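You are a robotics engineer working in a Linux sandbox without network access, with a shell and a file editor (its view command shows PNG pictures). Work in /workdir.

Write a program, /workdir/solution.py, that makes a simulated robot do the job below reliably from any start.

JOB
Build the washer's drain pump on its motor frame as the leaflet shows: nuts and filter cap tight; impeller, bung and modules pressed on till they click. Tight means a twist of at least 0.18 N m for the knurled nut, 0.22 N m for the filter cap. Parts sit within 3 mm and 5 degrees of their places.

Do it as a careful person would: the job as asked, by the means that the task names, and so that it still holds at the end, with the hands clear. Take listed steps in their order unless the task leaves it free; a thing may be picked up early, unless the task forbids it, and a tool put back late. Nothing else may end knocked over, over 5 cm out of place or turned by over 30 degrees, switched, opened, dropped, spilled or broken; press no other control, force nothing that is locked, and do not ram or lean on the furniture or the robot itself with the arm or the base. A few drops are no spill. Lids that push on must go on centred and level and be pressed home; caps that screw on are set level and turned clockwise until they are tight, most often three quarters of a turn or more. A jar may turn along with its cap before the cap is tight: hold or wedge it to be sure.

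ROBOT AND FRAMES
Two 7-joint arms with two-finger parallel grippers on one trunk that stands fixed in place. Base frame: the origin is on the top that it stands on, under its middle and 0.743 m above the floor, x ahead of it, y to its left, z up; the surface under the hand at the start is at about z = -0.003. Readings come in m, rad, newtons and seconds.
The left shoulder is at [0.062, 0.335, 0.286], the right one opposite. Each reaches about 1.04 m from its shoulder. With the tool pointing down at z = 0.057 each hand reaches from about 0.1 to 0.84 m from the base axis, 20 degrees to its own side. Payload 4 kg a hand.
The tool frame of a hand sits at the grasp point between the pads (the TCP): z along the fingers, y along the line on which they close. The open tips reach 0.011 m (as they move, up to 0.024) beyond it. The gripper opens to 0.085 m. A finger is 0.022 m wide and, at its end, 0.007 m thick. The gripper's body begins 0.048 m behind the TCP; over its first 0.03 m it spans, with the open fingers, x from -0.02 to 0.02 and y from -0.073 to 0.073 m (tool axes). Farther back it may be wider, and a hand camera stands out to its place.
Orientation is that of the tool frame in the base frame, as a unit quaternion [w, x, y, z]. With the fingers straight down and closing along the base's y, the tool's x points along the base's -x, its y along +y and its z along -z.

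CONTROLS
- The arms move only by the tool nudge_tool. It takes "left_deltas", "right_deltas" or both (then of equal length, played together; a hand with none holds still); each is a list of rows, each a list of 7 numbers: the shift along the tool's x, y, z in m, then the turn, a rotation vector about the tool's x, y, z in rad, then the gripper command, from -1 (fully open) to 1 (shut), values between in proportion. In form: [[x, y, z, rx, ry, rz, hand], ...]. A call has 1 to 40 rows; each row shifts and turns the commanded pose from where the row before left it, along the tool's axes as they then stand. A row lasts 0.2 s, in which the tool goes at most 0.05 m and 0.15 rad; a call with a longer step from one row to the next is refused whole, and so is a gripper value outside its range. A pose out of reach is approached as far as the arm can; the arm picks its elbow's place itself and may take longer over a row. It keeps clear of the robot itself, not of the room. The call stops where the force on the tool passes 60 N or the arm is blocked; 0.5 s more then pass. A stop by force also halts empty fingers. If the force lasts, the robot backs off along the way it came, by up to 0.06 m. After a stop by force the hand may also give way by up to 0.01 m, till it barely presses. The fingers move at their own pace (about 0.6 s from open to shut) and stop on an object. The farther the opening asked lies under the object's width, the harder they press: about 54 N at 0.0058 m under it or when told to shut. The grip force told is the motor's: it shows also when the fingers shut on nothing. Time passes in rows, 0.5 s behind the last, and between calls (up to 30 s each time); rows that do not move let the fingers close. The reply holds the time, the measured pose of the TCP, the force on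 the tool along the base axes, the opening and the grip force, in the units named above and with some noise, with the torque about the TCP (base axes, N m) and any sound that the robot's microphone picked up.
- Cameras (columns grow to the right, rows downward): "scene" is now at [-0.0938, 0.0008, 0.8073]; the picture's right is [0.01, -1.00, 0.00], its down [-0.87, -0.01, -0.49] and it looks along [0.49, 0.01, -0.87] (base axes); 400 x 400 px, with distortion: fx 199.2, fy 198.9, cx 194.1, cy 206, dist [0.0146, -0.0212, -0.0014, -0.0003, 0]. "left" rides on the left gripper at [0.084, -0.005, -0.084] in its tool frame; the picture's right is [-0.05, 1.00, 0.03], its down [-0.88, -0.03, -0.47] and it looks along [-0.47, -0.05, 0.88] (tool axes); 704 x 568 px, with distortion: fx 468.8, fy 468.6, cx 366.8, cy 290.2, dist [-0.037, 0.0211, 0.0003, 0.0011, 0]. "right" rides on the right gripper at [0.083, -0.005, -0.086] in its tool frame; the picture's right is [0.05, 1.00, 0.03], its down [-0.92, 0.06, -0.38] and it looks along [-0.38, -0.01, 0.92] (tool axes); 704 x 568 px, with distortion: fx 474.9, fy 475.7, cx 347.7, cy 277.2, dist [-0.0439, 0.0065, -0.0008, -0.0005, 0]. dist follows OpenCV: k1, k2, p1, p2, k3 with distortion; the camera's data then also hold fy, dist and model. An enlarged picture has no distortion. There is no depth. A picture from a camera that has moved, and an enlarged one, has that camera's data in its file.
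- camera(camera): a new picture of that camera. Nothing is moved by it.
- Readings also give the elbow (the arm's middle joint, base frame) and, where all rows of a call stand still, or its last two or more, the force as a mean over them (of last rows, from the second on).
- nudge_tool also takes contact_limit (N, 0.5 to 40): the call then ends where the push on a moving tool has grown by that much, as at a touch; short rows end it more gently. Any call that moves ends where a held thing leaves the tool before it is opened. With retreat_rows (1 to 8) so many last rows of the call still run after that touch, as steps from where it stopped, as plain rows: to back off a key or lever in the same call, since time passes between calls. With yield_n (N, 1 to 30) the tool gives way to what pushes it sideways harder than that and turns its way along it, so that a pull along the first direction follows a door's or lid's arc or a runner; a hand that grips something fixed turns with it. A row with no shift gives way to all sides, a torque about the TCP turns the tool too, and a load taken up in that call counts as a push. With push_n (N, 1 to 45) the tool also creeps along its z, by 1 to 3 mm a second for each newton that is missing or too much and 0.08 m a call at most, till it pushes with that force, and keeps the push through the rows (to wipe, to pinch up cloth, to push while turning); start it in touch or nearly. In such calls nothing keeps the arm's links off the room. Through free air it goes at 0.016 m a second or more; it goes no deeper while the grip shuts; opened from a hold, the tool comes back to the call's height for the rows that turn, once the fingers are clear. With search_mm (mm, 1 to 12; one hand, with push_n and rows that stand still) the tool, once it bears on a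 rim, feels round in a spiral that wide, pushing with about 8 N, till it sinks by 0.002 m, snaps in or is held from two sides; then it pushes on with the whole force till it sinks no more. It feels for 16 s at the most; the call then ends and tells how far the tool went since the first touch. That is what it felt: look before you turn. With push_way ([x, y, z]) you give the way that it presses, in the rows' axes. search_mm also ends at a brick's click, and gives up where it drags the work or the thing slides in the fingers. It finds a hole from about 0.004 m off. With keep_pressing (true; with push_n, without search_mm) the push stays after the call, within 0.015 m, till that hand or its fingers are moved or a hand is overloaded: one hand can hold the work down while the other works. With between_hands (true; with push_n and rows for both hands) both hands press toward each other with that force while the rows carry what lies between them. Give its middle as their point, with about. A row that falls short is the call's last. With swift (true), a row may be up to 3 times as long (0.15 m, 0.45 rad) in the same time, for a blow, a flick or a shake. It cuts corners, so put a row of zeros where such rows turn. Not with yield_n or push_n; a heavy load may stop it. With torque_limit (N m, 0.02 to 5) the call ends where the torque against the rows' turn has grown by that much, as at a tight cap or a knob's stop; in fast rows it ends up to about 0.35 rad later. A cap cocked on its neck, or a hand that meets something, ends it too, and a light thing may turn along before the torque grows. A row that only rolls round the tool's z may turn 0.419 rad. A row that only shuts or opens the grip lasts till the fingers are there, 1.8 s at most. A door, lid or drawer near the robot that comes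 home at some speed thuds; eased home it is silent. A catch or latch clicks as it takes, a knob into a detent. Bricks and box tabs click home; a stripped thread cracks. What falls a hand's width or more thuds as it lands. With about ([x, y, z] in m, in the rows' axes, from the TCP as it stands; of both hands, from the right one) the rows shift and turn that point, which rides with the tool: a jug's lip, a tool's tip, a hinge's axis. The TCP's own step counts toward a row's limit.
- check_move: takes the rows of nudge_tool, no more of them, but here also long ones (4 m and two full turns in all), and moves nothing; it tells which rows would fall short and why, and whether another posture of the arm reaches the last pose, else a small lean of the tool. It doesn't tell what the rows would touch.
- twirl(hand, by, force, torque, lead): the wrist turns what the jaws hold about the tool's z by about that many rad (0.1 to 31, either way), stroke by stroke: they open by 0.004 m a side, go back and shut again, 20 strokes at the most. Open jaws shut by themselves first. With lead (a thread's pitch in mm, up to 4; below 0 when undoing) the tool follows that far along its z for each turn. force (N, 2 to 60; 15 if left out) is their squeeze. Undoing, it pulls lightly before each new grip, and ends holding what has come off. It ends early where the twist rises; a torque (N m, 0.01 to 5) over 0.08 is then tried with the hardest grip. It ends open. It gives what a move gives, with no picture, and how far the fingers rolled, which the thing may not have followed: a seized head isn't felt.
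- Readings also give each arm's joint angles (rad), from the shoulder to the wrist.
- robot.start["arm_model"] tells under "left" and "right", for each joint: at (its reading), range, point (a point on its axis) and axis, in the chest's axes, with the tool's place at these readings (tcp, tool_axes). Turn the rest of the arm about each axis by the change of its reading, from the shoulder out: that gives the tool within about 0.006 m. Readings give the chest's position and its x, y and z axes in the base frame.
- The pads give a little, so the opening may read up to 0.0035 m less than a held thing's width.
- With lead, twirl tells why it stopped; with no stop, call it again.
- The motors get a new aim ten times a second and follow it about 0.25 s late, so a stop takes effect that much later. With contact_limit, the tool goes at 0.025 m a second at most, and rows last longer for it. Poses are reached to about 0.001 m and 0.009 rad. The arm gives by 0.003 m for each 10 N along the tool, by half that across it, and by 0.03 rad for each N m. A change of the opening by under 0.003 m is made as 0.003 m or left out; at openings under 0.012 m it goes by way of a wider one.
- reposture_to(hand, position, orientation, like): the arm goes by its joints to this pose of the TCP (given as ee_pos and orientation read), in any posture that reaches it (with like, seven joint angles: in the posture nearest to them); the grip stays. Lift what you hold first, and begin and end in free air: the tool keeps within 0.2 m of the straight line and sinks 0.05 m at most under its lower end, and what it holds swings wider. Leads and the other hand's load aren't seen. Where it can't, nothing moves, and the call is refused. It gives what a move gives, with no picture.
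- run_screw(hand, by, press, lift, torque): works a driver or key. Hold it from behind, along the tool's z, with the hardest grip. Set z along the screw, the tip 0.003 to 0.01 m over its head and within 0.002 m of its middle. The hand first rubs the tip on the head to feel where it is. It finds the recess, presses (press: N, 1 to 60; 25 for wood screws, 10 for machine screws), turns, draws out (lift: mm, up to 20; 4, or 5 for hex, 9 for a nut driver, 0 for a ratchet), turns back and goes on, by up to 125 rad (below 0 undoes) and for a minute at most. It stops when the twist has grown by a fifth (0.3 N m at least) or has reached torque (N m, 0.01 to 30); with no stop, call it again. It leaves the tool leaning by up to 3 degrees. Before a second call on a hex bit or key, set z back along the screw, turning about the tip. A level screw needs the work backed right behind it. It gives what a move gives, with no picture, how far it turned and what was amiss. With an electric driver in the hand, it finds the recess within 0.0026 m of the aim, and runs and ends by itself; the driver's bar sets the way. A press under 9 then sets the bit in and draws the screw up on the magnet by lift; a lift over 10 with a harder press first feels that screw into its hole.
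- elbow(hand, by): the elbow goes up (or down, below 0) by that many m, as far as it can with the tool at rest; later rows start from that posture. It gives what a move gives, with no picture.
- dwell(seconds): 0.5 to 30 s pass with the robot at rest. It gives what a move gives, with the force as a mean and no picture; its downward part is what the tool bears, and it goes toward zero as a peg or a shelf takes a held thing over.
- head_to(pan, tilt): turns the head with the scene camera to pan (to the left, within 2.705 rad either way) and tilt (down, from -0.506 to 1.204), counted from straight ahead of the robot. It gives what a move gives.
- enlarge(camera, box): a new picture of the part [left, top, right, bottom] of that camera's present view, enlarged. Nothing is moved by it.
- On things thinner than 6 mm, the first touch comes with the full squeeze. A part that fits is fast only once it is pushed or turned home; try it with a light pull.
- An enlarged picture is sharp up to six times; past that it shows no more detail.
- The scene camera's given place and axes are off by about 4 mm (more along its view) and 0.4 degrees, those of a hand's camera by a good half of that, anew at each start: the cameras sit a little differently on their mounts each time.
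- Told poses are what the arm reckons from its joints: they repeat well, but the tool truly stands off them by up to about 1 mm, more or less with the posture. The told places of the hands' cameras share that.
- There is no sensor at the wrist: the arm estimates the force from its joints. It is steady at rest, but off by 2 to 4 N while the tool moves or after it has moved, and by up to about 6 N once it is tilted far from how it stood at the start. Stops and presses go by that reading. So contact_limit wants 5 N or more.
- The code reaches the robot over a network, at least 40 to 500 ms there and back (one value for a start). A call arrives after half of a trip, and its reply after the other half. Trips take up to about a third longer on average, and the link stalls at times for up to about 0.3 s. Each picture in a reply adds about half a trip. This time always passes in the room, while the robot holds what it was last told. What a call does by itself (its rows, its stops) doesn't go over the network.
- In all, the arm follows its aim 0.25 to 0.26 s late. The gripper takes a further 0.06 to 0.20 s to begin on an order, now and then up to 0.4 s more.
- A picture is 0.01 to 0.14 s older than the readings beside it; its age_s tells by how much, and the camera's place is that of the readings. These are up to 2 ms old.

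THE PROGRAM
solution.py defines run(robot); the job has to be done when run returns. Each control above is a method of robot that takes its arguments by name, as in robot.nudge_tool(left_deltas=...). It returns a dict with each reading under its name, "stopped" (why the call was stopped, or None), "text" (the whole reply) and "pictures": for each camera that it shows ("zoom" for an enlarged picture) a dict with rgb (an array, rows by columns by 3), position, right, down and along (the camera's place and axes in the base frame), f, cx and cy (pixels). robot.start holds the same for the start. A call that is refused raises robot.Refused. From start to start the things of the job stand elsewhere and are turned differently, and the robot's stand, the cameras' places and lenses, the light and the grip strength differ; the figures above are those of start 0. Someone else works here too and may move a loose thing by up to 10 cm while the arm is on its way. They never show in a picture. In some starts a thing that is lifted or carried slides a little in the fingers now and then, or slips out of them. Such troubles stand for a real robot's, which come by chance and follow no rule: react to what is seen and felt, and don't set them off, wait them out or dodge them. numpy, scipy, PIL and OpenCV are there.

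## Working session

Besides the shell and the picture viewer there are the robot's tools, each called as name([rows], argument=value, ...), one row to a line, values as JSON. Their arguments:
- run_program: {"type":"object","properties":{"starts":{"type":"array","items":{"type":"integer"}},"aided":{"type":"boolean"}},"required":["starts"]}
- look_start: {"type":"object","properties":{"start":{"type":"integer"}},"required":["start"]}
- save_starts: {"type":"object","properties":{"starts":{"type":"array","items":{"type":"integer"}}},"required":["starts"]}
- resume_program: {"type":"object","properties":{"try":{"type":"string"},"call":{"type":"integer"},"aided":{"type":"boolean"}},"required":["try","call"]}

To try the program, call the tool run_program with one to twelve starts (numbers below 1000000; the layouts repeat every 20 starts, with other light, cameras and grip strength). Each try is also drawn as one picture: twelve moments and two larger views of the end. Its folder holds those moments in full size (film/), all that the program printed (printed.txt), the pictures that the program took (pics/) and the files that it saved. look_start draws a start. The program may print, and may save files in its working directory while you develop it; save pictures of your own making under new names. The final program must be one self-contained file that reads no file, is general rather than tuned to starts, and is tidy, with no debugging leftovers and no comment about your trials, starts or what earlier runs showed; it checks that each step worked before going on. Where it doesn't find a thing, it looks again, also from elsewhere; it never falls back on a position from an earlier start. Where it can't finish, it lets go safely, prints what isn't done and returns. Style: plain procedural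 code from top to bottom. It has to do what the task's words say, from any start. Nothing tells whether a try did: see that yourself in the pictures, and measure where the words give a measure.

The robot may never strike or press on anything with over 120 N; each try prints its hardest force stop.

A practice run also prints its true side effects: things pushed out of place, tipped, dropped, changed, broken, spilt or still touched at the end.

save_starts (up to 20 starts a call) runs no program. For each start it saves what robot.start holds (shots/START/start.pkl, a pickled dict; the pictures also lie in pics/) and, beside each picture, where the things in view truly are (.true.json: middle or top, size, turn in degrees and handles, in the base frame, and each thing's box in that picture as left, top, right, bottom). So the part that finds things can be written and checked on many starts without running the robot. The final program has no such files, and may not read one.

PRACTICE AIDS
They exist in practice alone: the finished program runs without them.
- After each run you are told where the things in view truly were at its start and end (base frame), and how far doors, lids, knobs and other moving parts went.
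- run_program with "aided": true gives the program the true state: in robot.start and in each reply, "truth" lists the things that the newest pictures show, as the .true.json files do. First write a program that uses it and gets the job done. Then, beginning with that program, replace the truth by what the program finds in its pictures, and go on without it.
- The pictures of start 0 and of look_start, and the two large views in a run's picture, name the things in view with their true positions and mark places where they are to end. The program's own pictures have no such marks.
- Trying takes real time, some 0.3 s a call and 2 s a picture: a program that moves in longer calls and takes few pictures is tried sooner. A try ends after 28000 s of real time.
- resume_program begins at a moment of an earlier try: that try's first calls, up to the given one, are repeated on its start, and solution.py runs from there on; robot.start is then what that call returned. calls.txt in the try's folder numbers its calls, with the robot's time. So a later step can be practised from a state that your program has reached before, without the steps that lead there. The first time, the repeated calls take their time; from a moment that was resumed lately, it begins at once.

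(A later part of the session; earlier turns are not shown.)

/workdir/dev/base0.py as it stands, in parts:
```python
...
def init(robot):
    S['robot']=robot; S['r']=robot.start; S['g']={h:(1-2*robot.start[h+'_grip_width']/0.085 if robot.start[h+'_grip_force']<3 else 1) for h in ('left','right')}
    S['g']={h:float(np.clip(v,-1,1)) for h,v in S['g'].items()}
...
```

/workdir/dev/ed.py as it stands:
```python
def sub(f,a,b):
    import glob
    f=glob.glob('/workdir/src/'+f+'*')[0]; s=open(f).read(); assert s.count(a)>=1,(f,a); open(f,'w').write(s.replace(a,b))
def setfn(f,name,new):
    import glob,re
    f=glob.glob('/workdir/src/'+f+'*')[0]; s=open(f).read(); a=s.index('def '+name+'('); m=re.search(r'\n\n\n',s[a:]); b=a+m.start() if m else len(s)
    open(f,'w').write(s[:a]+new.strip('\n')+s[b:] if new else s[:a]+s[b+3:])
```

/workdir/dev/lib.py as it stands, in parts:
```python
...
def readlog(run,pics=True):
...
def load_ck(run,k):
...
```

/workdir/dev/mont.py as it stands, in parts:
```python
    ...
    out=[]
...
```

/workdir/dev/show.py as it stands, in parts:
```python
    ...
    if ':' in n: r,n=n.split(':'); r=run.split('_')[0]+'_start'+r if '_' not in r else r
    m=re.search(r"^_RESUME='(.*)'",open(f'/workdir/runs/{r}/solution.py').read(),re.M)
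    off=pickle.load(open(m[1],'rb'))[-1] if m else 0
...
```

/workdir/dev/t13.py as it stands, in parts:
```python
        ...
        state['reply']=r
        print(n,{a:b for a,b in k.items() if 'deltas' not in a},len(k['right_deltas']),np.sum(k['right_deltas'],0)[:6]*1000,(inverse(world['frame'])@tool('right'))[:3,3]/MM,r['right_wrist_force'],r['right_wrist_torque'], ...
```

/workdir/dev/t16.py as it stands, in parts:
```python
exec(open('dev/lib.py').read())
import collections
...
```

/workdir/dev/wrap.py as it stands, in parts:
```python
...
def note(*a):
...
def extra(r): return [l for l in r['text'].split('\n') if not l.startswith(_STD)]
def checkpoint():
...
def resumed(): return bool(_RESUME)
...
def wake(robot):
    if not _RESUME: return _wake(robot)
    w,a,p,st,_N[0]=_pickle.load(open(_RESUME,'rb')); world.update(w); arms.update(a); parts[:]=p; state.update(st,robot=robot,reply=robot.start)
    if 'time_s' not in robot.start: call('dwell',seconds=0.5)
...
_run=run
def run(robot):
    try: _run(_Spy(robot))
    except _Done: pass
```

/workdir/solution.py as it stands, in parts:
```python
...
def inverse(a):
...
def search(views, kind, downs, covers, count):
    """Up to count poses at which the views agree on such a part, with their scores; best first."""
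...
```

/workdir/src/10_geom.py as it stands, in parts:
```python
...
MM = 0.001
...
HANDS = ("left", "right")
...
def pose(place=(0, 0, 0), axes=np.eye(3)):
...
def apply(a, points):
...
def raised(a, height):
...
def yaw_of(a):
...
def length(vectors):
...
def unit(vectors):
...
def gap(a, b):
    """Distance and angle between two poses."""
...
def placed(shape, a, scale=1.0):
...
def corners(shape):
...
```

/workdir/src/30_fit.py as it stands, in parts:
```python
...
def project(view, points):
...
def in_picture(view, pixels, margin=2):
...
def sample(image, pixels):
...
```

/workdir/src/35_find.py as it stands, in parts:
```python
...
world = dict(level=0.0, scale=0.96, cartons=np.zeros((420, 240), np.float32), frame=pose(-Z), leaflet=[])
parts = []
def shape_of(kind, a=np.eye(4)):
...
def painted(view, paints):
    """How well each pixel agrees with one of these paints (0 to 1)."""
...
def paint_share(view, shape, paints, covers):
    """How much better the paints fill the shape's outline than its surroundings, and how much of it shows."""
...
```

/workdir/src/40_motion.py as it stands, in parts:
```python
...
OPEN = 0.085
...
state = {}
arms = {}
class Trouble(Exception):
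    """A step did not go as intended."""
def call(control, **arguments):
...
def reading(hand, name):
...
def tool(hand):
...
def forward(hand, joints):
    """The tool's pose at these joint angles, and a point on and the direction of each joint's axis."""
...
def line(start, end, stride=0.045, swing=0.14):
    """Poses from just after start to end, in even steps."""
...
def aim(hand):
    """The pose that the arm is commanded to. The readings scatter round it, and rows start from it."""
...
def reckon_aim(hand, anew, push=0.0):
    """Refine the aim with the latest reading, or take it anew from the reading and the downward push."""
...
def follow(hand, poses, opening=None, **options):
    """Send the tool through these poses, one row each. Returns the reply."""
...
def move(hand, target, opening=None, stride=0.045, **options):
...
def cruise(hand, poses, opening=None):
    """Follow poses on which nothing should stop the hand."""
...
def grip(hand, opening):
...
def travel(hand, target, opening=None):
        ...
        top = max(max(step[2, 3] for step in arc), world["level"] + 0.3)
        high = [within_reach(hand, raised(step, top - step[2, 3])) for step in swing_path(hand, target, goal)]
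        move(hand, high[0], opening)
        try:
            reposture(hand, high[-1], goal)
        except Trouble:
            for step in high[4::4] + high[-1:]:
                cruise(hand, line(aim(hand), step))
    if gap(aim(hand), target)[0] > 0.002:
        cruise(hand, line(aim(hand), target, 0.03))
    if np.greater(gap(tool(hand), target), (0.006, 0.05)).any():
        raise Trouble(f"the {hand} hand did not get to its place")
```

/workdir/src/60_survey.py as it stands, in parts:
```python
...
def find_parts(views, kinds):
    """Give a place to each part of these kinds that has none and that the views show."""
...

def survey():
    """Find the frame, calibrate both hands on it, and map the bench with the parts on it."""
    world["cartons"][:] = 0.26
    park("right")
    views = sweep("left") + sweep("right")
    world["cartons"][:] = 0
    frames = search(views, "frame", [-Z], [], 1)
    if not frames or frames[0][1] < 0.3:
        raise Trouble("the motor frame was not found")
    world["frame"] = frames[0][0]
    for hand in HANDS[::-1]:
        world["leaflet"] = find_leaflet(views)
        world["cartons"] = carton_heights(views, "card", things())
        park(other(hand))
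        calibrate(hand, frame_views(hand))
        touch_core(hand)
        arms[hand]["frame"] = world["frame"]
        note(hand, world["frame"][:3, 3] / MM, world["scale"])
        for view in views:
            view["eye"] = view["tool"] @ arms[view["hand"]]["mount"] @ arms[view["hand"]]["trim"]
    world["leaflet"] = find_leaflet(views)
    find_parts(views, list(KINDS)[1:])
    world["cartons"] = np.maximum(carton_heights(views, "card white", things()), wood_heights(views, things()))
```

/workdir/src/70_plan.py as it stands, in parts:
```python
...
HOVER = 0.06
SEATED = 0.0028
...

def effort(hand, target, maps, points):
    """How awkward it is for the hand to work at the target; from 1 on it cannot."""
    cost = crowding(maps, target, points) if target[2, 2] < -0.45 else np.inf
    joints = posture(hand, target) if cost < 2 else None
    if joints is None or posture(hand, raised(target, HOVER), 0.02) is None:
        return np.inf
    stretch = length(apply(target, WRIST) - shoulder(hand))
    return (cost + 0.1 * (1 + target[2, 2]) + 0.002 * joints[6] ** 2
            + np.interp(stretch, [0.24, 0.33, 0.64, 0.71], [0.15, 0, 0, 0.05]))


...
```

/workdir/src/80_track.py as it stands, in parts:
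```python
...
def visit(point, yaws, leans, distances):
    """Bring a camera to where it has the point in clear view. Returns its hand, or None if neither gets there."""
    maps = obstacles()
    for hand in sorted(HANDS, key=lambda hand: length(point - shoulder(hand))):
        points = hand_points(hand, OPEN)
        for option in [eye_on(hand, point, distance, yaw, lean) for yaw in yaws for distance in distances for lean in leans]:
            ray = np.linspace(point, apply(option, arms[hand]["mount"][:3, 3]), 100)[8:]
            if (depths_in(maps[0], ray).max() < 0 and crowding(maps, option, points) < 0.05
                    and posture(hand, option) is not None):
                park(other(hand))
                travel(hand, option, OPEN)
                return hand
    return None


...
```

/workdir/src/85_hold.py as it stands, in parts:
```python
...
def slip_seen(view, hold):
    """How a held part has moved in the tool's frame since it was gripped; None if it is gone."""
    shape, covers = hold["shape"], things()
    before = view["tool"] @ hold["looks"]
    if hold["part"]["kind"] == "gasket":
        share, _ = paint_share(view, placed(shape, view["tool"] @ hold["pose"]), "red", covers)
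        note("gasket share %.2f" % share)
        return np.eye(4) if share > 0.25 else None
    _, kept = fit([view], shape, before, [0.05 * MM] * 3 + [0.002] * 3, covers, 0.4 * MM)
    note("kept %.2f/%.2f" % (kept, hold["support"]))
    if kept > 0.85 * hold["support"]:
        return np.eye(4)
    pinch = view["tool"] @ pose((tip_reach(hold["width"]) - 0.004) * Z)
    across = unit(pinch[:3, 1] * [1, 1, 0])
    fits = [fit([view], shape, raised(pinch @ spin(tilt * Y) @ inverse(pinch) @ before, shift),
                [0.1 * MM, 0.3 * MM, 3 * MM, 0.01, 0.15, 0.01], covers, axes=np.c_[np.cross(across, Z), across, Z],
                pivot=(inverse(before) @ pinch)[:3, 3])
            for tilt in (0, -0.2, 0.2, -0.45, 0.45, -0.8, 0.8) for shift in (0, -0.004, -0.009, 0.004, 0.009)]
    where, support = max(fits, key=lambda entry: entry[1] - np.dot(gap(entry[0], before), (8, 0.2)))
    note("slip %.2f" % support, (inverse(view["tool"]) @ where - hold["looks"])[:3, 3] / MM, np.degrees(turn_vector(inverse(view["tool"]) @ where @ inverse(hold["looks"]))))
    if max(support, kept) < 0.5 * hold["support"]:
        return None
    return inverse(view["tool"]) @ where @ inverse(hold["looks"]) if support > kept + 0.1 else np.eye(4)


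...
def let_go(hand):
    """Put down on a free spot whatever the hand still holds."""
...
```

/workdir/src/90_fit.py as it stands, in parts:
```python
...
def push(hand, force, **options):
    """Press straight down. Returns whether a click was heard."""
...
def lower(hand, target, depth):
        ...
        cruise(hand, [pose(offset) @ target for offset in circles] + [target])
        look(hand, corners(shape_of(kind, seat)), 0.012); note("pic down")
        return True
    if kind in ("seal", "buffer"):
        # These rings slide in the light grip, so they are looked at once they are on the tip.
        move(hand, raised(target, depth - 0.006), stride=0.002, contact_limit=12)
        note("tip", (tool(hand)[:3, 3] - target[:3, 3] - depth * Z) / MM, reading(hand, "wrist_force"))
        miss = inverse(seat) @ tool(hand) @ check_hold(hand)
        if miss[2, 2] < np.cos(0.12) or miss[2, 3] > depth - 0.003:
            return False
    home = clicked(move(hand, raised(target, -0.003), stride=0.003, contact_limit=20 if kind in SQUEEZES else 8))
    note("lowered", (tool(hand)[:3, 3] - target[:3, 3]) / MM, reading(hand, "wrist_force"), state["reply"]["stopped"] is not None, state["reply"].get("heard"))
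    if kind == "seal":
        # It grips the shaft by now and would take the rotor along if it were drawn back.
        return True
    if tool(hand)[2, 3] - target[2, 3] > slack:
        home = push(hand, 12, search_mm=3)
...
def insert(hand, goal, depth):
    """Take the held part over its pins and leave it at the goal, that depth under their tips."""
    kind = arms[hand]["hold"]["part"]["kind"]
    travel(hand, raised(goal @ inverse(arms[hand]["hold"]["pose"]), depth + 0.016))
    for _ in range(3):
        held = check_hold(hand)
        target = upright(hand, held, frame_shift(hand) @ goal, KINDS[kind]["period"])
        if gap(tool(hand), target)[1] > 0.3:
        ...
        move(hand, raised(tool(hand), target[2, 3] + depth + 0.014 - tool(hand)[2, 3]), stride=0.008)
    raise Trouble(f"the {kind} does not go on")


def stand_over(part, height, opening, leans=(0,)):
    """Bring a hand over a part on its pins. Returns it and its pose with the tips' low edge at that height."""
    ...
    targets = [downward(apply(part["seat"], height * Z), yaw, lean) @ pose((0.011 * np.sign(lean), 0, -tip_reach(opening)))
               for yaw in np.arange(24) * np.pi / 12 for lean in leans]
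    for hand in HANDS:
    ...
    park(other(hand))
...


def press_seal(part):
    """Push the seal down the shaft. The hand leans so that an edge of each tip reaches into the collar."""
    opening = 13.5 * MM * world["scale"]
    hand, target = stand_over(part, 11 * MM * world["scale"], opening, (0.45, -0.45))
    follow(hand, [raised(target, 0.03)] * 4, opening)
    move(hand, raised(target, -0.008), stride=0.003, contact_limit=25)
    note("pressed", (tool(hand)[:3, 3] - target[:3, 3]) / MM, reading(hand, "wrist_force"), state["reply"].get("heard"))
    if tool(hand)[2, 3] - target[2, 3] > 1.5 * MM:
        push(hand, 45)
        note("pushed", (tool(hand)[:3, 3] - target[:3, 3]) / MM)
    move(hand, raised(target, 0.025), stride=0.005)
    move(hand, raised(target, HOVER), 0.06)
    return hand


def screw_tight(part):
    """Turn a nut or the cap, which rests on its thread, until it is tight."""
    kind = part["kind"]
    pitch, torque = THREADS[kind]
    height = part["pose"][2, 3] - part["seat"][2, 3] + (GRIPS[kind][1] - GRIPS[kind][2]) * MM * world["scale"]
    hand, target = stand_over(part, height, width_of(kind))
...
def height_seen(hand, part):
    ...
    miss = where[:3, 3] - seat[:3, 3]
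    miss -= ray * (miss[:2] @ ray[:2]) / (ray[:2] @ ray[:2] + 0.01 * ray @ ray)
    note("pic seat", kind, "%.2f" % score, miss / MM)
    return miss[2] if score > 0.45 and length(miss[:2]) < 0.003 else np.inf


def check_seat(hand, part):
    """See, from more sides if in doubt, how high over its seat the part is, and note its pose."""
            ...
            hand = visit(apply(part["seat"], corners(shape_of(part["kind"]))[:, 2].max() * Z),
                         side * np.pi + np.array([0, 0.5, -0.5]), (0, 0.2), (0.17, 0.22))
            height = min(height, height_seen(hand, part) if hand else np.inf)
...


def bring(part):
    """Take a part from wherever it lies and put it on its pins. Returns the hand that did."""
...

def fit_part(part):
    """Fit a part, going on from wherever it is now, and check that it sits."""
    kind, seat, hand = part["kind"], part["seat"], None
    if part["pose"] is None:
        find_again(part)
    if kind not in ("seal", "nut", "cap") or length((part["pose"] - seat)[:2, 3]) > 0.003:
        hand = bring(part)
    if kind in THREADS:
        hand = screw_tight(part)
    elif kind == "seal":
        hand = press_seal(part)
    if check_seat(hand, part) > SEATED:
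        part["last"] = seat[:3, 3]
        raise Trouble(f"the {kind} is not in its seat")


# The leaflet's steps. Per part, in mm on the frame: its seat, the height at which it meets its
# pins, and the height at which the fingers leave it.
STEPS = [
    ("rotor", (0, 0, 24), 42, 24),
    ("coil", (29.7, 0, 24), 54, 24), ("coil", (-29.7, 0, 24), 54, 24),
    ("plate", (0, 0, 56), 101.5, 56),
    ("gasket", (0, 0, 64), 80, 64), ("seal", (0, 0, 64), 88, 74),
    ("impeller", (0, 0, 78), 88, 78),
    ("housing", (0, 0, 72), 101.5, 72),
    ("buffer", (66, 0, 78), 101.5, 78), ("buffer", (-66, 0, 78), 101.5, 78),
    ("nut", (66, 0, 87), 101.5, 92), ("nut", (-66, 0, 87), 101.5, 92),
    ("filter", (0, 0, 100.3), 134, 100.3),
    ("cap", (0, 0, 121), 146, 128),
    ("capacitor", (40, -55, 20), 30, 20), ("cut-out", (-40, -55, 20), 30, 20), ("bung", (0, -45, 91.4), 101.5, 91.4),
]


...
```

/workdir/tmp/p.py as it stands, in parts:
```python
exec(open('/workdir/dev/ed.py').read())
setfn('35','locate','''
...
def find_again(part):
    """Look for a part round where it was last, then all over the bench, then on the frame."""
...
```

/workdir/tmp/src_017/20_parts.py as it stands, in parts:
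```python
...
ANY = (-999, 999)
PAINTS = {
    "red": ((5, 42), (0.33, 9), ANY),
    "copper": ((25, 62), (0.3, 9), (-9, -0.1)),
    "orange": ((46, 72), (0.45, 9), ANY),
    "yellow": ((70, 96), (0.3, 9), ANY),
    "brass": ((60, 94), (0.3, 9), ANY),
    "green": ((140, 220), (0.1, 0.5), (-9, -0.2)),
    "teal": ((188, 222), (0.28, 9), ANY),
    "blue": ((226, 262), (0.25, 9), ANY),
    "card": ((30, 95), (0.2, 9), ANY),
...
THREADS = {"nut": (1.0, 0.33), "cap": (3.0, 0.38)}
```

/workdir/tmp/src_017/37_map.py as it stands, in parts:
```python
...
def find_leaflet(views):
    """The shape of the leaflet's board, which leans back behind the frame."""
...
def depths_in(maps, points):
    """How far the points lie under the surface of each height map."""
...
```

```bash
cd /workdir && cat > tmp/ed1.py <<'E'
import sys; sys.path.insert(0,'/workdir/dev')
from ed import *
sub('20','"red": ((5, 42), (0.33, 9), ANY)','"red": ((0, 58), (0.45, 9), ANY)')
sub('20','"orange": ((46, 72), (0.45, 9), ANY)','"orange": ((38, 82), (0.45, 9), ANY)')
sub('20','"yellow": ((70, 96)','"yellow": ((63, 96)')
sub('20','"brass": ((60, 94)','"brass": ((56, 94)')
sub('20','"teal": ((188, 222)','"teal": ((186, 225)')
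sub('20','"blue": ((226, 262)','"blue": ((222, 262)')
sub('40','''    if gap(aim(hand), target)[0] > 0.002:
        cruise(hand, line(aim(hand), target, 0.03))
''','''    # Left to itself, the elbow may sag sideways until it is close to the camera mast.
    sag = forward(hand, goal)[1][3, 2] - reading(hand, "elbow")[2]
    if sag > 0.03:
        before = reading(hand, "elbow")
        call("elbow", hand=hand, by=sag + 0.03)
        note("elbow", sag, before, reading(hand, "elbow"), (tool(hand) - aim(hand))[:3, 3] / MM, extra(state["reply"]))
        reckon_aim(hand, True)
    if gap(aim(hand), target)[0] > 0.002:
        cruise(hand, line(aim(hand), target, 0.03))
''')
sub('90','''        if miss[2, 2] < np.cos(0.12) or miss[2, 3] > depth - 0.003:''','''        if miss[2, 2] < np.cos(0.13):''')
sub('90','''def stand_over(part, height, opening, leans=(0,)):''','''def stand_over(part, height, opening, leans=(0,), yaws=np.arange(24) * np.pi / 12):''')
sub('90','''for yaw in np.arange(24) * np.pi / 12 for lean in leans]''','''for yaw in yaws for lean in leans]''')
setfn('90','press_seal','''
def press_seal(part):
    """Push the seal down the shaft. The hand leans so that an edge of each tip reaches into the collar."""
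    opening, yaws = 13.5 * MM * world["scale"], np.arange(24) * np.pi / 12
    for _ in range(4):
        hand, target = stand_over(part, 11 * MM * world["scale"], opening, (0.45, -0.45), yaws)
        follow(hand, [raised(target, 0.03)] * 4, opening)
        move(hand, raised(target, -0.008), stride=0.003, contact_limit=25)
        note("pressed", (tool(hand)[:3, 3] - target[:3, 3]) / MM, reading(hand, "wrist_force"), np.degrees(yaw_of(target)))
        if tool(hand)[2, 3] - target[2, 3] > 1.5 * MM:
            push(hand, 40)
            note("pushed", (tool(hand)[:3, 3] - target[:3, 3]) / MM)
        down = tool(hand)[2, 3] - target[2, 3] < 2 * MM
        move(hand, raised(target, 0.025), stride=0.005)
        move(hand, raised(target, HOVER), 0.06)
        if down:
            return hand
        yaws = yaw_of(target) + np.array([-2.0, -1.1, 1.1, 2.0])
    raise Trouble("the seal sticks on the shaft")
''')
sub('90','''    miss -= ray * (miss[:2] @ ray[:2]) / (ray[:2] @ ray[:2] + 0.01 * ray @ ray)
    note("pic seat", kind, "%.2f" % score, miss / MM)
    return miss[2] if score > 0.45 and length(miss[:2]) < 0.003 else np.inf''','''    miss -= ray * (miss[:2] @ ray[:2]) / (ray[:2] @ ray[:2] + 0.01 * ray @ ray)
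    note("pic seat", kind, "%.2f" % score, miss / MM, "%.2f" % length(unit(ray)[:2]))
    return miss[2] if score > 0.45 and length(miss[:2]) < 0.003 and length(unit(ray)[:2]) > 0.3 else np.inf''')
sub('90','''(0, 0.2), (0.17, 0.22))''','''(-0.15, 0), (0.17, 0.22))''')
sub('90','''    raise Trouble(f"the {kind} does not go on")''','''    arms[hand]["hold"]["part"]["slot_known"] = False
    raise Trouble(f"the {kind} does not go on")''')
setfn('90','fit_part','''
def fit_part(part):
    """Fit a part, going on from wherever it is now, and check that it sits."""
    kind, seat, hand = part["kind"], part["seat"], None
    if part["pose"] is None:
        find_again(part)
    middle = corners(shape_of(kind))[:, 2].max() / 2 * Z
    miss = apply(part["pose"], middle) - apply(seat, middle)
    if length(miss[:2]) > 0.003 or kind not in ("seal", *THREADS) and (miss[2] > SEATED or abs(part["pose"][2, 2]) < 0.995):
        hand = bring(part)
    if kind in THREADS:
        hand = screw_tight(part)
    elif kind == "seal":
        hand = press_seal(part)
    if check_seat(hand, part) > SEATED:
        part["last"] = seat[:3, 3]
        raise Trouble(f"the {kind} is not in its seat")
    part["fitted"] = True


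def persist(tries, step, *arguments):
    """Do a step, and after a trouble do it anew with empty hands."""
    for tries_left in range(tries)[::-1]:
        try:
            for hand in HANDS:
                let_go(hand)
            return step(*arguments)
        except Trouble as trouble:
            note("!!!! TROUBLE", trouble)
            if not tries_left:
                raise
''')
setfn('90','run','''
def run(robot):
    wake(robot)
    try:
        if not resumed():
            parts[:] = [dict(kind=step[0], pose=None, last=0.4 * X, barred=[], slot_known=False, fitted=False) for step in STEPS]
            persist(3, survey)
        size = world["scale"] * MM
        for part, (kind, place, entry, left_at) in zip(parts, STEPS):
            if part["fitted"]: continue
            checkpoint()
            part.update(seat=world["frame"] @ pose(size * np.multiply(place, (world["blue side"], 1, 1))),
                        depth=size * (entry - place[2]), short=size * (left_at - place[2]))
            persist(7, fit_part, part)
    except Trouble as trouble:
        print(f"Gave up, as {trouble}. Not fitted:", ", ".join(part["kind"] for part in parts if not part["fitted"]))
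    for hand in HANDS:
        try:
            persist(3, park, hand)
        except Trouble as trouble:
            print(f"The {hand} hand is not parked, as {trouble}.")
            grip(hand, OPEN)
''')
sub('60','''def survey():''','''def blue_side(views):
    """On which side of the frame, 1 or -1, the blue module's socket is."""
    sockets = apply(world["frame"], world["scale"] * MM * np.array([[[40, -61, 20], [-40, -61, 20]]]))
    right, left = sum(sample(painted(view, "blue"), project(view, sockets)) * in_picture(view, project(view, sockets))
                      for view in views)[0]
    note("blue", right, left)
    return 1 if right >= left else -1


def survey():''')
sub('60','''    world["leaflet"] = find_leaflet(views)
    find_parts(views''','''    world["leaflet"], world["blue side"] = find_leaflet(views), blue_side(views)
    find_parts(views''')
E
python tmp/ed1.py; sed -i "s/world.update(w); arms.update(a); parts\[:\]=p; state.update(st,robot/world['blue side']=1; world.update(w); arms.update(a); parts[:]=p; state.update(st,robot/" dev/wrap.py; grep CHECK runs/022_start0/notes.txt | tr '\n' ' '; ./mk 99 022_start0/ck14.pkl
```

```text
[257 385s] CHECKPOINT 5 [336 505s] CHECKPOINT 6 [363 540s] CHECKPOINT 7 [388 577s] CHECKPOINT 8 [468 678s] CHECKPOINT 9 [510 729s] CHECKPOINT 10 [547 937s] CHECKPOINT 11 [584 1154s] CHECKPOINT 12 [625 1215s] CHECKPOINT 13 [662 1314s] CHECKPOINT 14 [699 1380s] CHECKPOINT 15 
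```

resume_program(try="022_start0", call=662)

```text
start 0: the program ran to its end; ended at 1386 s after 227 calls; force stops 1, the hardest at 60 N; side effects: none; picture: runs/023_start0/film.png
truly, at the start (base frame, m): magnet rotor middle [0.548, 0.143, 0.029], turned -99.0 degrees; copper coil middle [0.515, -0.181, 0.011], turned 139.0 degrees; copper coil middle [0.634, -0.453, 0.011], turned 159.0 degrees; bearing plate middle [0.255, 0.31, 0.008], turned -103.0 degrees; shaft seal middle [0.437, -0.479, 0.003], turned -131.0 degrees; housing gasket middle [0.351, 0.165, 0.001]; pump housing middle [0.342, -0.029, 0.028], turned -139.0 degrees; rubber buffer middle [0.442, 0.163, 0.002], turned 29.0 degrees; lint filter middle [0.35, -0.299, 0.019], turned 68.0 degrees; impeller middle [0.353, -0.165, 0.004], turned 74.0 degrees; knurled nut middle [0.204, 0.179, 0.005], turned -17.0 degrees; knurled nut middle [0.548, -0.154, 0.005], turned 23.0 degrees; filter cap middle [0.433, -0.202, 0.018], turned -67.0 degrees; drain bung middle [0.376, 0.076, 0.006], turned 44.0 degrees; cut-out module middle [0.434, -0.27, 0.005], turned -12.0 degrees; capacitor module middle [0.352, -0.216, 0.005], turned 132.0 degrees
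truly, at the end (base frame, m): magnet rotor middle [0.485, -0.043, 0.052], turned -129.0 degrees; bearing plate middle [0.485, -0.043, 0.063], turned -89.0 degrees; housing gasket middle [0.484, -0.043, 0.064]; pump housing middle [0.308, 0.142, 0.028], turned 20.0 degrees; rubber buffer middle [0.296, -0.331, 0.002], turned -78.0 degrees; lint filter middle [0.35, -0.299, 0.019], turned 68.0 degrees; impeller middle [0.353, -0.165, 0.004], turned 74.0 degrees; knurled nut middle [0.204, 0.179, 0.005], turned -17.0 degrees; filter cap middle [0.433, -0.202, 0.018], turned -67.0 degrees; drain bung middle [0.323, 0.101, 0.03], turned 137.0 degrees; cut-out module middle [0.43, -0.004, 0.03], turned 91.0 degrees; capacitor module middle [0.431, -0.083, 0.03], turned 91.0 degrees; drive belt pack middle [0.372, -0.59, 0.026], turned -90.0 degrees; drain hose pack middle [0.357, 0.5, 0.026], turned -87.0 degrees; wall bracket pack middle [0.351, 0.91, 0.072], turned -172.0 degrees
Gave up, as the bung is not where it was. Not fitted: bung
```

```bash
cd /workdir && ./res 023_start0 266 170 | grep -v -E 'frame|kept|sight'
```

```text
[669] pic slot 0.044671535
[673] pic slot 0.34241438
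[673] == plan capacitor left 0.40 lean 40 
[676] elbow 0.13438603361064316 [-0.04 -0.64 0.56] [0.08 -0.46 0.69] [0.65 0.3 -0.43] ['right hand out of reach, approached as far as the arm can: row 1', 'stops so far: 
[676] untwist right [1.59 -0.32 2.56 1.47 -0.05 1.73 2.54]
[677] now [-1.07 0.29 0.02 1.45 -0.19 1.76 2.66]
[687] gripped 21.7 of 21.8, 50 N, 0.96 [0.02 -0.56 -0.88] [0.06 -1.35 0.05]
[698] lowered [0.33 -0.3 5.67] [-1.2 1.9 -3.8] True None
[700] push 18 {} [-4.7 4. 17.5] ['stops so far: 1, the hardest at 60 N']
[701] push 32 {} [-9.8 4.2 32.9] ['heard: snap', 'stops so far: 1, the hardest at 60 N']
[701] end [-0.17 -0.6 -0.33]
[706] pic seat capacitor 0.96 [-0.02 0.17 -0.31] 0.88
[713] pic slot 0.4958713
[717] pic slot 0.013960838
[717] == plan cut-out right 0.00 lean 0 halfway
[725] gripped 21.7 of 21.8, 48 N, 0.90 [-0.41 -0.38 0.15] [-0.06 -0.37 0.]
[736] == plan cut-out left 0.26 lean 40 
[747] gripped 21.7 of 21.8, 47 N, 0.97 [-0.16 -0.02 1.69] [0.02 -0.59 0.02]
[754] slip 0.98 [1.77 0.03 0.95] [0.01 1.74 -0.]
[758] lowered [-0.03 -0.25 5.27] [0.8 1.5 -3.5] True None
[760] push 18 {} [-3.2 1.3 18.7] ['heard: snap', 'stops so far: 2, the hardest at 60 N']
[760] end [-0.13 -0.25 0.27]
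[765] pic seat cut-out 0.64 [-0.08 0.43 -2.33] 0.88
[765] == plan bung right 0.22 lean 10 
[776] gripped 15.5 of 15.8, 42 N, 0.93 [0.15 -0.71 -1.21] [0.29 -0.79 0.05]
[787] lowered [-3.43 0.56 0.34] [0.2 -0.5 4.7] True None
[789] push 18 {} [-5.3 -3.6 17.7] ['stops so far: 2, the hardest at 60 N']
[790] push 32 {} [-7.9 -5.7 32.2] ['stops so far: 2, the hardest at 60 N']
[791] push 45 {} [-11.5 -8.8 45.4] ['stops so far: 2, the hardest at 60 N']
[793] slip 0.84 [-1.72 -0.28 0.7] [-0.09 -7.74 -0.02]
[797] lowered [-4. 0.36 -0.35] [0. 0.5 4.2] True None
[800] slip 0.75 [0.63 0.25 -0.63] [0.08 2.15 -0.]
[804] lowered [-3.22 0.33 0.65] [-0.1 0.1 3.5] True None
[806] push 18 {} [-6.9 -2.6 18.] ['stops so far: 2, the hardest at 60 N']
[807] push 32 {} [-10.8 -6. 31.9] ['stops so far: 2, the hardest at 60 N']
[808] push 45 {} [-14.7 -7.7 44.6] ['stops so far: 2, the hardest at 60 N']
[809] !!!! TROUBLE the bung does not go on
[810] slip 0.79 [-2.29 0.27 -3.1] [-0.28 -14.16 -0.32]
[815] slip 0.92 [1.49 0.32 6.51] [0.15 25.71 0.07]
[819] == plan bung right 0.22 lean 10 
[825] blocked at [0.69 -0.2 9.67]
[826] !!!! TROUBLE the fingers met something on the way to the bung
[826] == plan bung right 0.22 lean 10 
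[833] blocked at [0.27 1.34 47.07]
[834] !!!! TROUBLE the fingers met something on the way to the bung
[834] == plan bung right 0.22 lean 10 
[839] !!!! TROUBLE the bung is not where it was
[848] found bung [0.2 0.18 -0.] 0.5690061284001229
[848] == plan bung right 0.22 lean 10 
[854] !!!! TROUBLE the bung is not where it was
[863] elbow 0.10594077348256237 [-0.08 0.08 0.6] [-0.02 0.32 0.7] [0.06 0.62 -0.7] ['left hand out of reach, approached as far as the arm can: row 1', 'stops so far: 2, t
[864] found bung [0.21 0.18 -0.] 0.5087791212289533
[864] == plan bung right 0.22 lean 10 
[870] !!!! TROUBLE the bung is not where it was
[879] elbow 0.1168007703746674 [-0.07 0.07 0.59] [-0.02 0.32 0.7] [-0.04 0.03 0.09] ['left hand out of reach, approached as far as the arm can: row 1', 'stops so far: 2, 
[880] found bung [0.2 0.18 -0.] 0.47178316149437105
[880] == plan bung right 0.22 lean 10 
[886] !!!! TROUBLE the bung is not where it was
ok
```

```bash
cd /workdir && cat > dev/c.py <<'E'
import sys
exec(open('dev/lib.py').read())
run_=sys.argv[1]
m=re.search(r"^_RESUME='(.*)'",open(f'/workdir/runs/{run_}/solution.py').read(),re.M)
off=pickle.load(open(m[1],'rb'))[-1] if m else 0
cks=sorted(glob.glob(f'runs/{run_}/ck*.pkl'))
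if cks: load_ck(run_,int(cks[0][-6:-4]))
F=inverse(world['frame']) if cks and len(sys.argv)<5 else np.eye(4)
L=readlog(run_)
np.set_printoptions(precision=1)
for n in range(int(sys.argv[2]),int(sys.argv[3])+1):
    name,k,r=L[n-off]
    if isinstance(r,str): print(n,name,'REFUSED',r[:100]); continue
    if 'time_s' in r and name!='dwell':
        state['reply']=r; h=k.get('hand') or [a for a in k if 'deltas' in a][0][:-7]; t=F@tool(h)
        print(re.sub(r'\s+',' ',' '.join(map(str,(n,h[0],name[:5],*[f'{a[:4]}={b}' for a,b in k.items() if np.isscalar(b) and a!='hand'],len(k.get(h+'_deltas',[])),t[:3,3]/MM,'tilt %.0f'%np.degrees(np.arccos(-t[2,2])),np.array(r[h+'_wrist_force']),'w%.1f'%(r[h+'_grip_width']/MM),r.get('heard') or '',(r['stopped'] or '')[:90])))))
E
python dev/c.py 023_start0 781 797; python dev/show.py 023_start0 400 783 788 793 765 && echo ok
```

```text
781 r nudge 8 [ -0.1 -48.6 202.6] tilt 10 [-0.6 0.4 2.3] w15.5 
782 r nudge 3 [ 0.2 -48.3 148.3] tilt 10 [-0.3 0. 2.7] w15.5 
785 r nudge 2 [ -1.8 -48.9 140.5] tilt 10 [0.9 0.1 3.8] w15.5 
786 r nudge 2 [ -1.9 -48.4 136.2] tilt 10 [ 0.6 -0.1 3.8] w15.5 
787 r nudge cont=8 7 [ -2.3 -51.8 123. ] tilt 10 [ 0.2 -0.5 4.7] w15.5 stopped in row 7 (right hand): the force on the tool changed by as much as was asked; the 
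789 r nudge push=18 8 [ -2.4 -52.7 120.5] tilt 9 [-5.3 -3.6 17.7] w15.5 
790 r nudge push=32 8 [ -2.4 -53.3 117.5] tilt 10 [-7.9 -5.7 32.2] w15.5 
791 r nudge push=45 8 [ -2.2 -53.2 116.4] tilt 10 [-11.5 -8.8 45.4] w15.5 
792 r nudge 7 [ -1.4 -50.1 142.2] tilt 10 [ 5.8 -1.2 -1.9] w15.5 
795 r nudge 3 [ -1.8 -52.8 141.5] tilt 18 [ 3.1 -0.1 1.3] w15.5 
796 r nudge 2 [ -1. -52.7 136.2] tilt 18 [ 1.6 -0.3 2.7] w15.5 
797 r nudge cont=8 7 [ -1.4 -55.4 122.6] tilt 17 [0. 0.5 4.2] w15.5 stopped in row 7 (right hand): the force on the tool changed by as much as was asked; the 
ok
```

View /workdir/tmp/a.png

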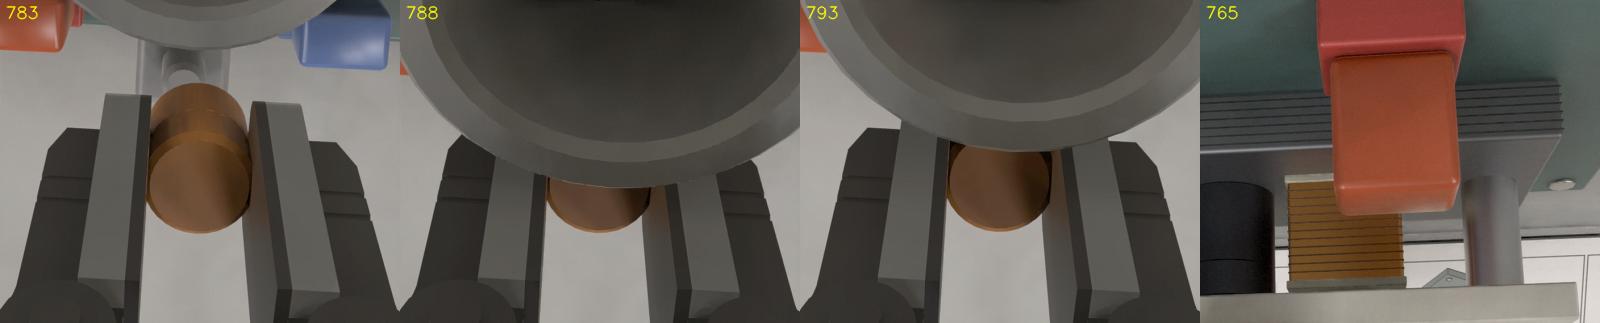

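```bash
cd /workdir && cat > tmp/ed1.py <<'E'
import sys; sys.path.insert(0,'/workdir/dev')
from ed import *
sub('70','''def effort(hand, target, maps, points):''','''def in_sight(hand, target, point, maps):
    """Whether nothing on the bench would hide the point from the hand's camera at the target."""
    return depths_in(maps[0], np.linspace(point, apply(target, arms[hand]["mount"][:3, 3]), 100)[8:]).max() < 0


def effort(hand, target, maps, points):''')
sub('70','''    return (cost + 0.1 * (1 + target[2, 2]) + 0.002 * joints[6] ** 2
''','''    blind = not in_sight(hand, target, apply(target, 0.02 * Z), maps)
    return (cost + 0.1 * (1 + target[2, 2]) + 0.002 * joints[6] ** 2 + 0.1 * blind
''')
sub('80','''            ray = np.linspace(point, apply(option, arms[hand]["mount"][:3, 3]), 100)[8:]
            if (depths_in(maps[0], ray).max() < 0 and crowding''','''            if (in_sight(hand, option, point, maps) and crowding''')
sub('85','''    if hold["part"]["kind"] == "gasket":
        share, _ = paint_share(view, placed(shape, view["tool"] @ hold["pose"]), "red", covers)
        note("gasket share %.2f" % share)
''','''    share, seen = paint_share(view, placed(shape, view["tool"] @ hold["pose"]), "red", covers)
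    if seen < 0.5:
        note("hidden %.2f" % seen)
        return np.eye(4)
    if hold["part"]["kind"] == "gasket":
        note("gasket share %.2f" % share)
''')
E
python tmp/ed1.py; ./mk; cat > dev/ov.sh <<'E'
#!/bin/bash
# overview of troubles in a batch
for d in /workdir/runs/$1_*; do echo "## $(basename $d) $(tail -1 $d/notes.txt | cut -c1-14) $(cat $d/printed.txt | tail -2 | cut -c1-150)"; grep -E '!!!!|REFUSED|check_move|untwist|blocked|leant|hidden|elbow' $d/notes.txt | sed 's/  */ /g; s/\[ /[/g; s/ \]/]/g; s/ [0-9]*s\]/]/; s/!!!! TROUBLE/!/' | cut -c1-${2:-110}; done
E
chmod +x dev/ov.sh
```

```text
(no output)
```

run_program(starts=[40,41,43,46,49,51])

```text
start 40: the program ran to its end; ended at 1404 s after 705 calls; force stops 0; side effects: none; picture: runs/024_start40/film.png
truly, at the start (base frame, m): magnet rotor middle [0.548, 0.143, 0.029], turned -99.0 degrees; copper coil middle [0.515, -0.181, 0.011], turned 139.0 degrees; copper coil middle [0.634, -0.453, 0.011], turned 159.0 degrees; bearing plate middle [0.255, 0.31, 0.008], turned -103.0 degrees; shaft seal middle [0.437, -0.479, 0.003], turned -131.0 degrees; housing gasket middle [0.351, 0.165, 0.001]; pump housing middle [0.342, -0.029, 0.028], turned -139.0 degrees; rubber buffer middle [0.442, 0.163, 0.002], turned 29.0 degrees; rubber buffer middle [0.296, -0.331, 0.002], turned -78.0 degrees; lint filter middle [0.35, -0.299, 0.019], turned 68.0 degrees; impeller middle [0.353, -0.165, 0.004], turned 74.0 degrees; knurled nut middle [0.204, 0.179, 0.005], turned -17.0 degrees; knurled nut middle [0.548, -0.154, 0.005], turned 23.0 degrees; filter cap middle [0.433, -0.202, 0.018], turned -67.0 degrees; drain bung middle [0.376, 0.076, 0.006], turned 44.0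 degrees; cut-out module middle [0.434, -0.27, 0.005], turned -12.0 degrees
truly, at the end (base frame, m): magnet rotor middle [0.484, -0.043, 0.052], turned -157.0 degrees; copper coil middle [0.484, -0.014, 0.035], turned -179.0 degrees; copper coil middle [0.485, -0.073, 0.035], turned -179.0 degrees; bearing plate middle [0.485, -0.043, 0.063], turned -89.0 degrees; housing gasket middle [0.485, -0.042, 0.064]; pump housing middle [0.484, -0.044, 0.099], turned -89.0 degrees; rubber buffer middle [0.486, -0.108, 0.079], turned -15.0 degrees; impeller middle [0.484, -0.043, 0.081], turned 1.0 degrees; knurled nut middle [0.484, 0.022, 0.09], turned 169.0 degrees; knurled nut middle [0.485, -0.108, 0.09], turned -56.0 degrees; filter cap middle [0.484, -0.044, 0.138], turned 5.0 degrees; drain bung middle [0.44, -0.045, 0.097], turned -138.0 degrees; cut-out module middle [0.43, -0.005, 0.03], turned 91.0 degrees; capacitor module middle [0.431, -0.084, 0.03], turned 94.0 degrees; drive belt pack middle [0.372, -0.59, 0.026], turned -90.0 degrees; drain hose pack middle [0.357, 0.5, 0.026], turned -87.0 degrees

start 41: the program ran to its end; ended at 1627 s after 809 calls; force stops 0; side effects: none; picture: runs/024_start41/film.png
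truly, at the start (base frame, m): magnet rotor middle [0.215, -0.096, 0.022], turned -88.0 degrees; copper coil middle [0.717, -0.303, 0.005], turned 85.0 degrees; copper coil middle [0.409, 0.209, 0.005], turned 84.0 degrees; bearing plate middle [0.426, 0.344, 0.014], turned -88.0 degrees; shaft seal middle [0.302, 0.122, -0.003], turned -171.0 degrees; housing gasket middle [0.267, 0.35, -0.005]; pump housing middle [0.553, -0.228, 0.021], turned -91.0 degrees; rubber buffer middle [0.339, -0.111, -0.004], turned -176.0 degrees; rubber buffer middle [0.386, 0.038, -0.004], turned -23.0 degrees; lint filter middle [0.458, -0.358, 0.013], turned 115.0 degrees; impeller middle [0.483, 0.159, -0.001], turned 136.0 degrees; knurled nut middle [0.473, -0.294, -0.001], turned -116.0 degrees; knurled nut middle [0.239, -0.174, -0.001], turned -133.0 degrees; filter cap middle [0.37, -0.032, 0.012], turned 61.0 degrees; drain bung middle [0.309, 0.193, 0.001], turned -63.0 degrees; cut-out module middle [0.243, 0.167, -0.001], turned -96.0 degrees
truly, at the end (base frame, m): magnet rotor middle [0.504, 0.007, 0.045], turned -99.0 degrees; copper coil middle [0.504, 0.035, 0.028], turned -178.0 degrees; copper coil middle [0.506, -0.022, 0.028], turned -178.0 degrees; bearing plate middle [0.505, 0.007, 0.055], turned -88.0 degrees; shaft seal middle [0.504, 0.007, 0.057], turned 160.0 degrees; housing gasket middle [0.505, 0.005, 0.055]; pump housing middle [0.505, 0.007, 0.089], turned -88.0 degrees; rubber buffer middle [0.501, 0.069, 0.07], turned -159.0 degrees; rubber buffer middle [0.507, -0.055, 0.07], turned -12.0 degrees; lint filter middle [0.506, 0.008, 0.108], turned 151.0 degrees; impeller middle [0.504, 0.007, 0.072], turned -178.0 degrees; knurled nut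 middle [0.507, -0.055, 0.081], turned -100.0 degrees; knurled nut middle [0.502, 0.069, 0.081], turned -112.0 degrees; filter cap middle [0.505, 0.007, 0.126], turned 133.0 degrees; drain bung middle [0.463, 0.006, 0.087], turned 148.0 degrees; cut-out module middle [0.451, 0.042, 0.023], turned 94.0 degrees

start 43: the program ran to its end; ended at 427 s after 212 calls; force stops 0; side effects: none; picture: runs/024_start43/film.png
truly, at the start (base frame, m): magnet rotor middle [0.343, 0.491, 0.025], turned 40.0 degrees; copper coil middle [0.234, 0.131, 0.009], turned 176.0 degrees; copper coil middle [0.318, 0.33, 0.009], turned 52.0 degrees; bearing plate middle [0.266, 0.232, 0.005], turned 174.0 degrees; shaft seal middle [0.344, -0.245, 0.001], turned -55.0 degrees; housing gasket middle [0.345, 0.546, -0.001]; pump housing middle [0.421, -0.089, 0.024], turned -99.0 degrees; rubber buffer middle [0.292, 0.158, 0.0], turned 173.0 degrees; rubber buffer middle [0.525, 0.168, 0.0], turned 169.0 degrees; lint filter middle [0.514, 0.319, 0.017], turned 80.0 degrees; impeller middle [0.36, 0.407, 0.002], turned -133.0 degrees; knurled nut middle [0.554, 0.409, 0.003], turned -16.0 degrees; knurled nut middle [0.215, -0.162, 0.003], turned -1.0 degrees; filter cap middle [0.479, -0.217, 0.015], turned 33.0 degrees; drain bung middle [0.325, 0.049, 0.004], turned -137.0 degrees; cut-out module middle [0.484, 0.056, 0.003], turned 164.0 degrees
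truly, at the end (base frame, m): magnet rotor middle [0.258, -0.025, 0.006], turned 30.0 degrees; copper coil middle [0.234, 0.131, 0.009], turned 176.0 degrees; copper coil middle [0.318, 0.33, 0.009], turned 52.0 degrees; bearing plate middle [0.266, 0.232, 0.005], turned 174.0 degrees; shaft seal middle [0.344, -0.245, 0.001], turned -55.0 degrees; housing gasket middle [0.346, 0.546, -0.001]; pump housing middle [0.421, -0.089, 0.024], turned -99.0 degrees; rubber buffer middle [0.525, 0.168, 0.0], turned 169.0 degrees; lint filter middle [0.514, 0.319, 0.017], turned 80.0 degrees; impeller middle [0.36, 0.407, 0.002], turned -133.0 degrees; knurled nut middle [0.554, 0.409, 0.003], turned -16.0 degrees; knurled nut middle [0.215, -0.162, 0.003], turned -1.0 degrees; filter cap middle [0.479, -0.217, 0.015], turned 33.0 degrees; capacitor module middle [0.506, 0.249, 0.003], turned 167.0 degrees; drain hose pack middle [0.311, 0.689, 0.027], turned -52.0 degrees; drive belt pack middle [0.313, -0.365, 0.027], turned -89.0 degrees
Gave up, as the left hand did not get to its place. Not fitted: rotor, coil, coil, plate, gasket, seal, impeller, housing, buffer, buffer, nut, nut, filter, cap, capacitor, cut-out, bung

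start 46: the program ran to its end; ended at 931 s after 550 calls; force stops 0; side effects: none; picture: runs/024_start46/film.png
truly, at the start (base frame, m): magnet rotor middle [0.419, 0.307, 0.028], turned -91.0 degrees; copper coil middle [0.56, -0.021, 0.011], turned 114.0 degrees; copper coil middle [0.268, 0.148, 0.011], turned -18.0 degrees; bearing plate middle [0.336, 0.395, 0.007], turned -25.0 degrees; shaft seal middle [0.514, -0.189, 0.003], turned -1.0 degrees; housing gasket middle [0.258, -0.009, 0.001]; pump housing middle [0.609, -0.368, 0.027], turned 86.0 degrees; lint filter middle [0.404, -0.256, 0.019], turned 97.0 degrees; impeller middle [0.394, -0.159, 0.004], turned 90.0 degrees; knurled nut middle [0.31, -0.11, 0.005], turned 35.0 degrees; knurled nut middle [0.338, -0.054, 0.005], turned 137.0 degrees; filter cap middle [0.262, -0.329, 0.017], turned -170.0 degrees; cut-out module middle [0.404, 0.139, 0.005], turned 132.0 degrees; capacitor module middle [0.464, -0.395, 0.005], turned -109.0 degrees; ribbed rest middle [0.505, 0.304, 0.003], turned -86.0 degrees; leaflet middle [0.701, -0.022, 0.137], turned -94.0 degrees
truly, at the end (base frame, m): magnet rotor middle [0.482, -0.007, 0.05], turned -161.0 degrees; copper coil middle [0.48, -0.035, 0.033], turned 86.0 degrees; bearing plate middle [0.482, -0.007, 0.06], turned -94.0 degrees; housing gasket middle [0.48, -0.006, 0.061]; pump housing middle [0.482, -0.007, 0.095], turned -94.0 degrees; rubber buffer middle [0.478, -0.069, 0.075], turned 77.0 degrees; lint filter middle [0.404, -0.256, 0.019], turned 97.0 degrees; knurled nut middle [0.31, -0.11, 0.005], turned 35.0 degrees; knurled nut middle [0.478, -0.069, 0.087], turned 123.0 degrees; filter cap middle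 [0.262, -0.329, 0.017], turned -170.0 degrees; cut-out module middle [0.404, 0.139, 0.005], turned 132.0 degrees; capacitor module middle [0.464, -0.395, 0.005], turned -109.0 degrees; drive belt pack middle [0.314, -0.521, 0.027], turned -86.0 degrees; drain hose pack middle [0.4, 0.544, 0.027], turned -92.0 degrees
Gave up, as the nut did not come tight. Not fitted: nut, nut, filter, cap, capacitor, cut-out, bung

start 49: the program ran to its end; ended at 1537 s after 755 calls; force stops 0; side effects: none; picture: runs/024_start49/film.png
truly, at the start (base frame, m): magnet rotor middle [0.243, 0.104, 0.02], turned 21.0 degrees; copper coil middle [0.356, -0.103, 0.004], turned -34.0 degrees; copper coil middle [0.246, -0.319, 0.004], turned -78.0 degrees; bearing plate middle [0.471, 0.427, 0.009], turned -18.0 degrees; shaft seal middle [0.321, -0.026, -0.004], turned -102.0 degrees; housing gasket middle [0.35, 0.287, -0.006]; pump housing middle [0.563, -0.27, 0.019], turned 152.0 degrees; rubber buffer middle [0.346, 0.086, -0.005], turned 2.0 degrees; rubber buffer middle [0.346, 0.043, -0.005], turned 17.0 degrees; lint filter middle [0.514, 0.259, 0.012], turned 171.0 degrees; impeller middle [0.386, 0.042, -0.003], turned -142.0 degrees; knurled nut middle [0.387, 0.192, -0.002], turned 66.0 degrees; knurled nut middle [0.429, 0.335, -0.002], turned 99.0 degrees; filter cap middle [0.273, 0.32, 0.01], turned 125.0 degrees; drain bung middle [0.257, -0.064, -0.001], turned 43.0 degrees; cut-out module middle [0.45, -0.053, -0.002], turned -102.0 degrees
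truly, at the end (base frame, m): bearing plate middle [0.473, 0.058, 0.053], turned -95.0 degrees; pump housing middle [0.473, 0.057, 0.087], turned -95.0 degrees; lint filter middle [0.474, 0.057, 0.106], turned 150.0 degrees; knurled nut middle [0.468, -0.004, 0.079], turned 7.0 degrees; filter cap middle [0.474, 0.057, 0.123], turned 52.0 degrees; cut-out module middle [0.45, -0.053, -0.002], turned -102.0 degrees; drain hose pack middle [0.373, 0.6, 0.022], turned -84.0 degrees; drive belt pack middle [0.269, -0.452, 0.022], turned -103.0 degrees
Gave up, as neither hand gets at the cut-out. Not fitted: cut-out, bung

start 51: the program ran to its end; ended at 2003 s after 892 calls; force stops 0; side effects: none; picture: runs/024_start51/film.png
truly, at the start (base frame, m): magnet rotor middle [0.444, -0.009, 0.029], turned -173.0 degrees; copper coil middle [0.306, 0.369, 0.011], turned 153.0 degrees; copper coil middle [0.347, -0.105, 0.011], turned -177.0 degrees; bearing plate middle [0.245, 0.198, 0.008], turned 166.0 degrees; shaft seal middle [0.495, -0.227, 0.003], turned 43.0 degrees; housing gasket middle [0.212, 0.45, 0.001]; pump housing middle [0.542, -0.063, 0.028], turned 21.0 degrees; rubber buffer middle [0.453, -0.151, 0.002], turned -92.0 degrees; rubber buffer middle [0.291, -0.062, 0.002], turned -80.0 degrees; lint filter middle [0.189, 0.08, 0.02], turned -84.0 degrees; impeller middle [0.325, 0.054, 0.005], turned -168.0 degrees; knurled nut middle [0.511, -0.284, 0.005], turned 130.0 degrees; knurled nut middle [0.542, 0.04, 0.005], turned -175.0 degrees; filter cap middle [0.606, -0.183, 0.018], turned 55.0 degrees; drain bung middle [0.257, 0.269, 0.007], turned -151.0 degrees; cut-out module middle [0.465, 0.357, 0.005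], turned -54.0 degrees
truly, at the end (base frame, m): magnet rotor middle [0.452, 0.14, 0.052], turned -123.0 degrees; copper coil middle [0.455, 0.111, 0.035], turned 7.0 degrees; copper coil middle [0.448, 0.169, 0.035], turned -83.0 degrees; bearing plate middle [0.452, 0.14, 0.063], turned 97.0 degrees; shaft seal middle [0.452, 0.14, 0.066], turned 75.0 degrees; housing gasket middle [0.453, 0.14, 0.064]; pump housing middle [0.451, 0.139, 0.098], turned -84.0 degrees; rubber buffer middle [0.444, 0.205, 0.078], turned -98.0 degrees; rubber buffer middle [0.46, 0.076, 0.078], turned -70.0 degrees; impeller middle [0.452, 0.14, 0.081], turned -83.0 degrees; knurled nut middle [0.459, 0.076, 0.09], turned 152.0 degrees; filter cap middle [0.451, 0.139, 0.137], turned 68.0 degrees; drain bung middle [0.408, 0.134, 0.096], turned 65.0 degrees; cut-out module middle [0.393, 0.172, 0.031], turned 97.0 degrees; capacitor module middle [0.403, 0.095, 0.03], turned 97.0 degrees; drain hose pack middle [0.257, 0.658, 0.027], turned -86.0 degrees
```

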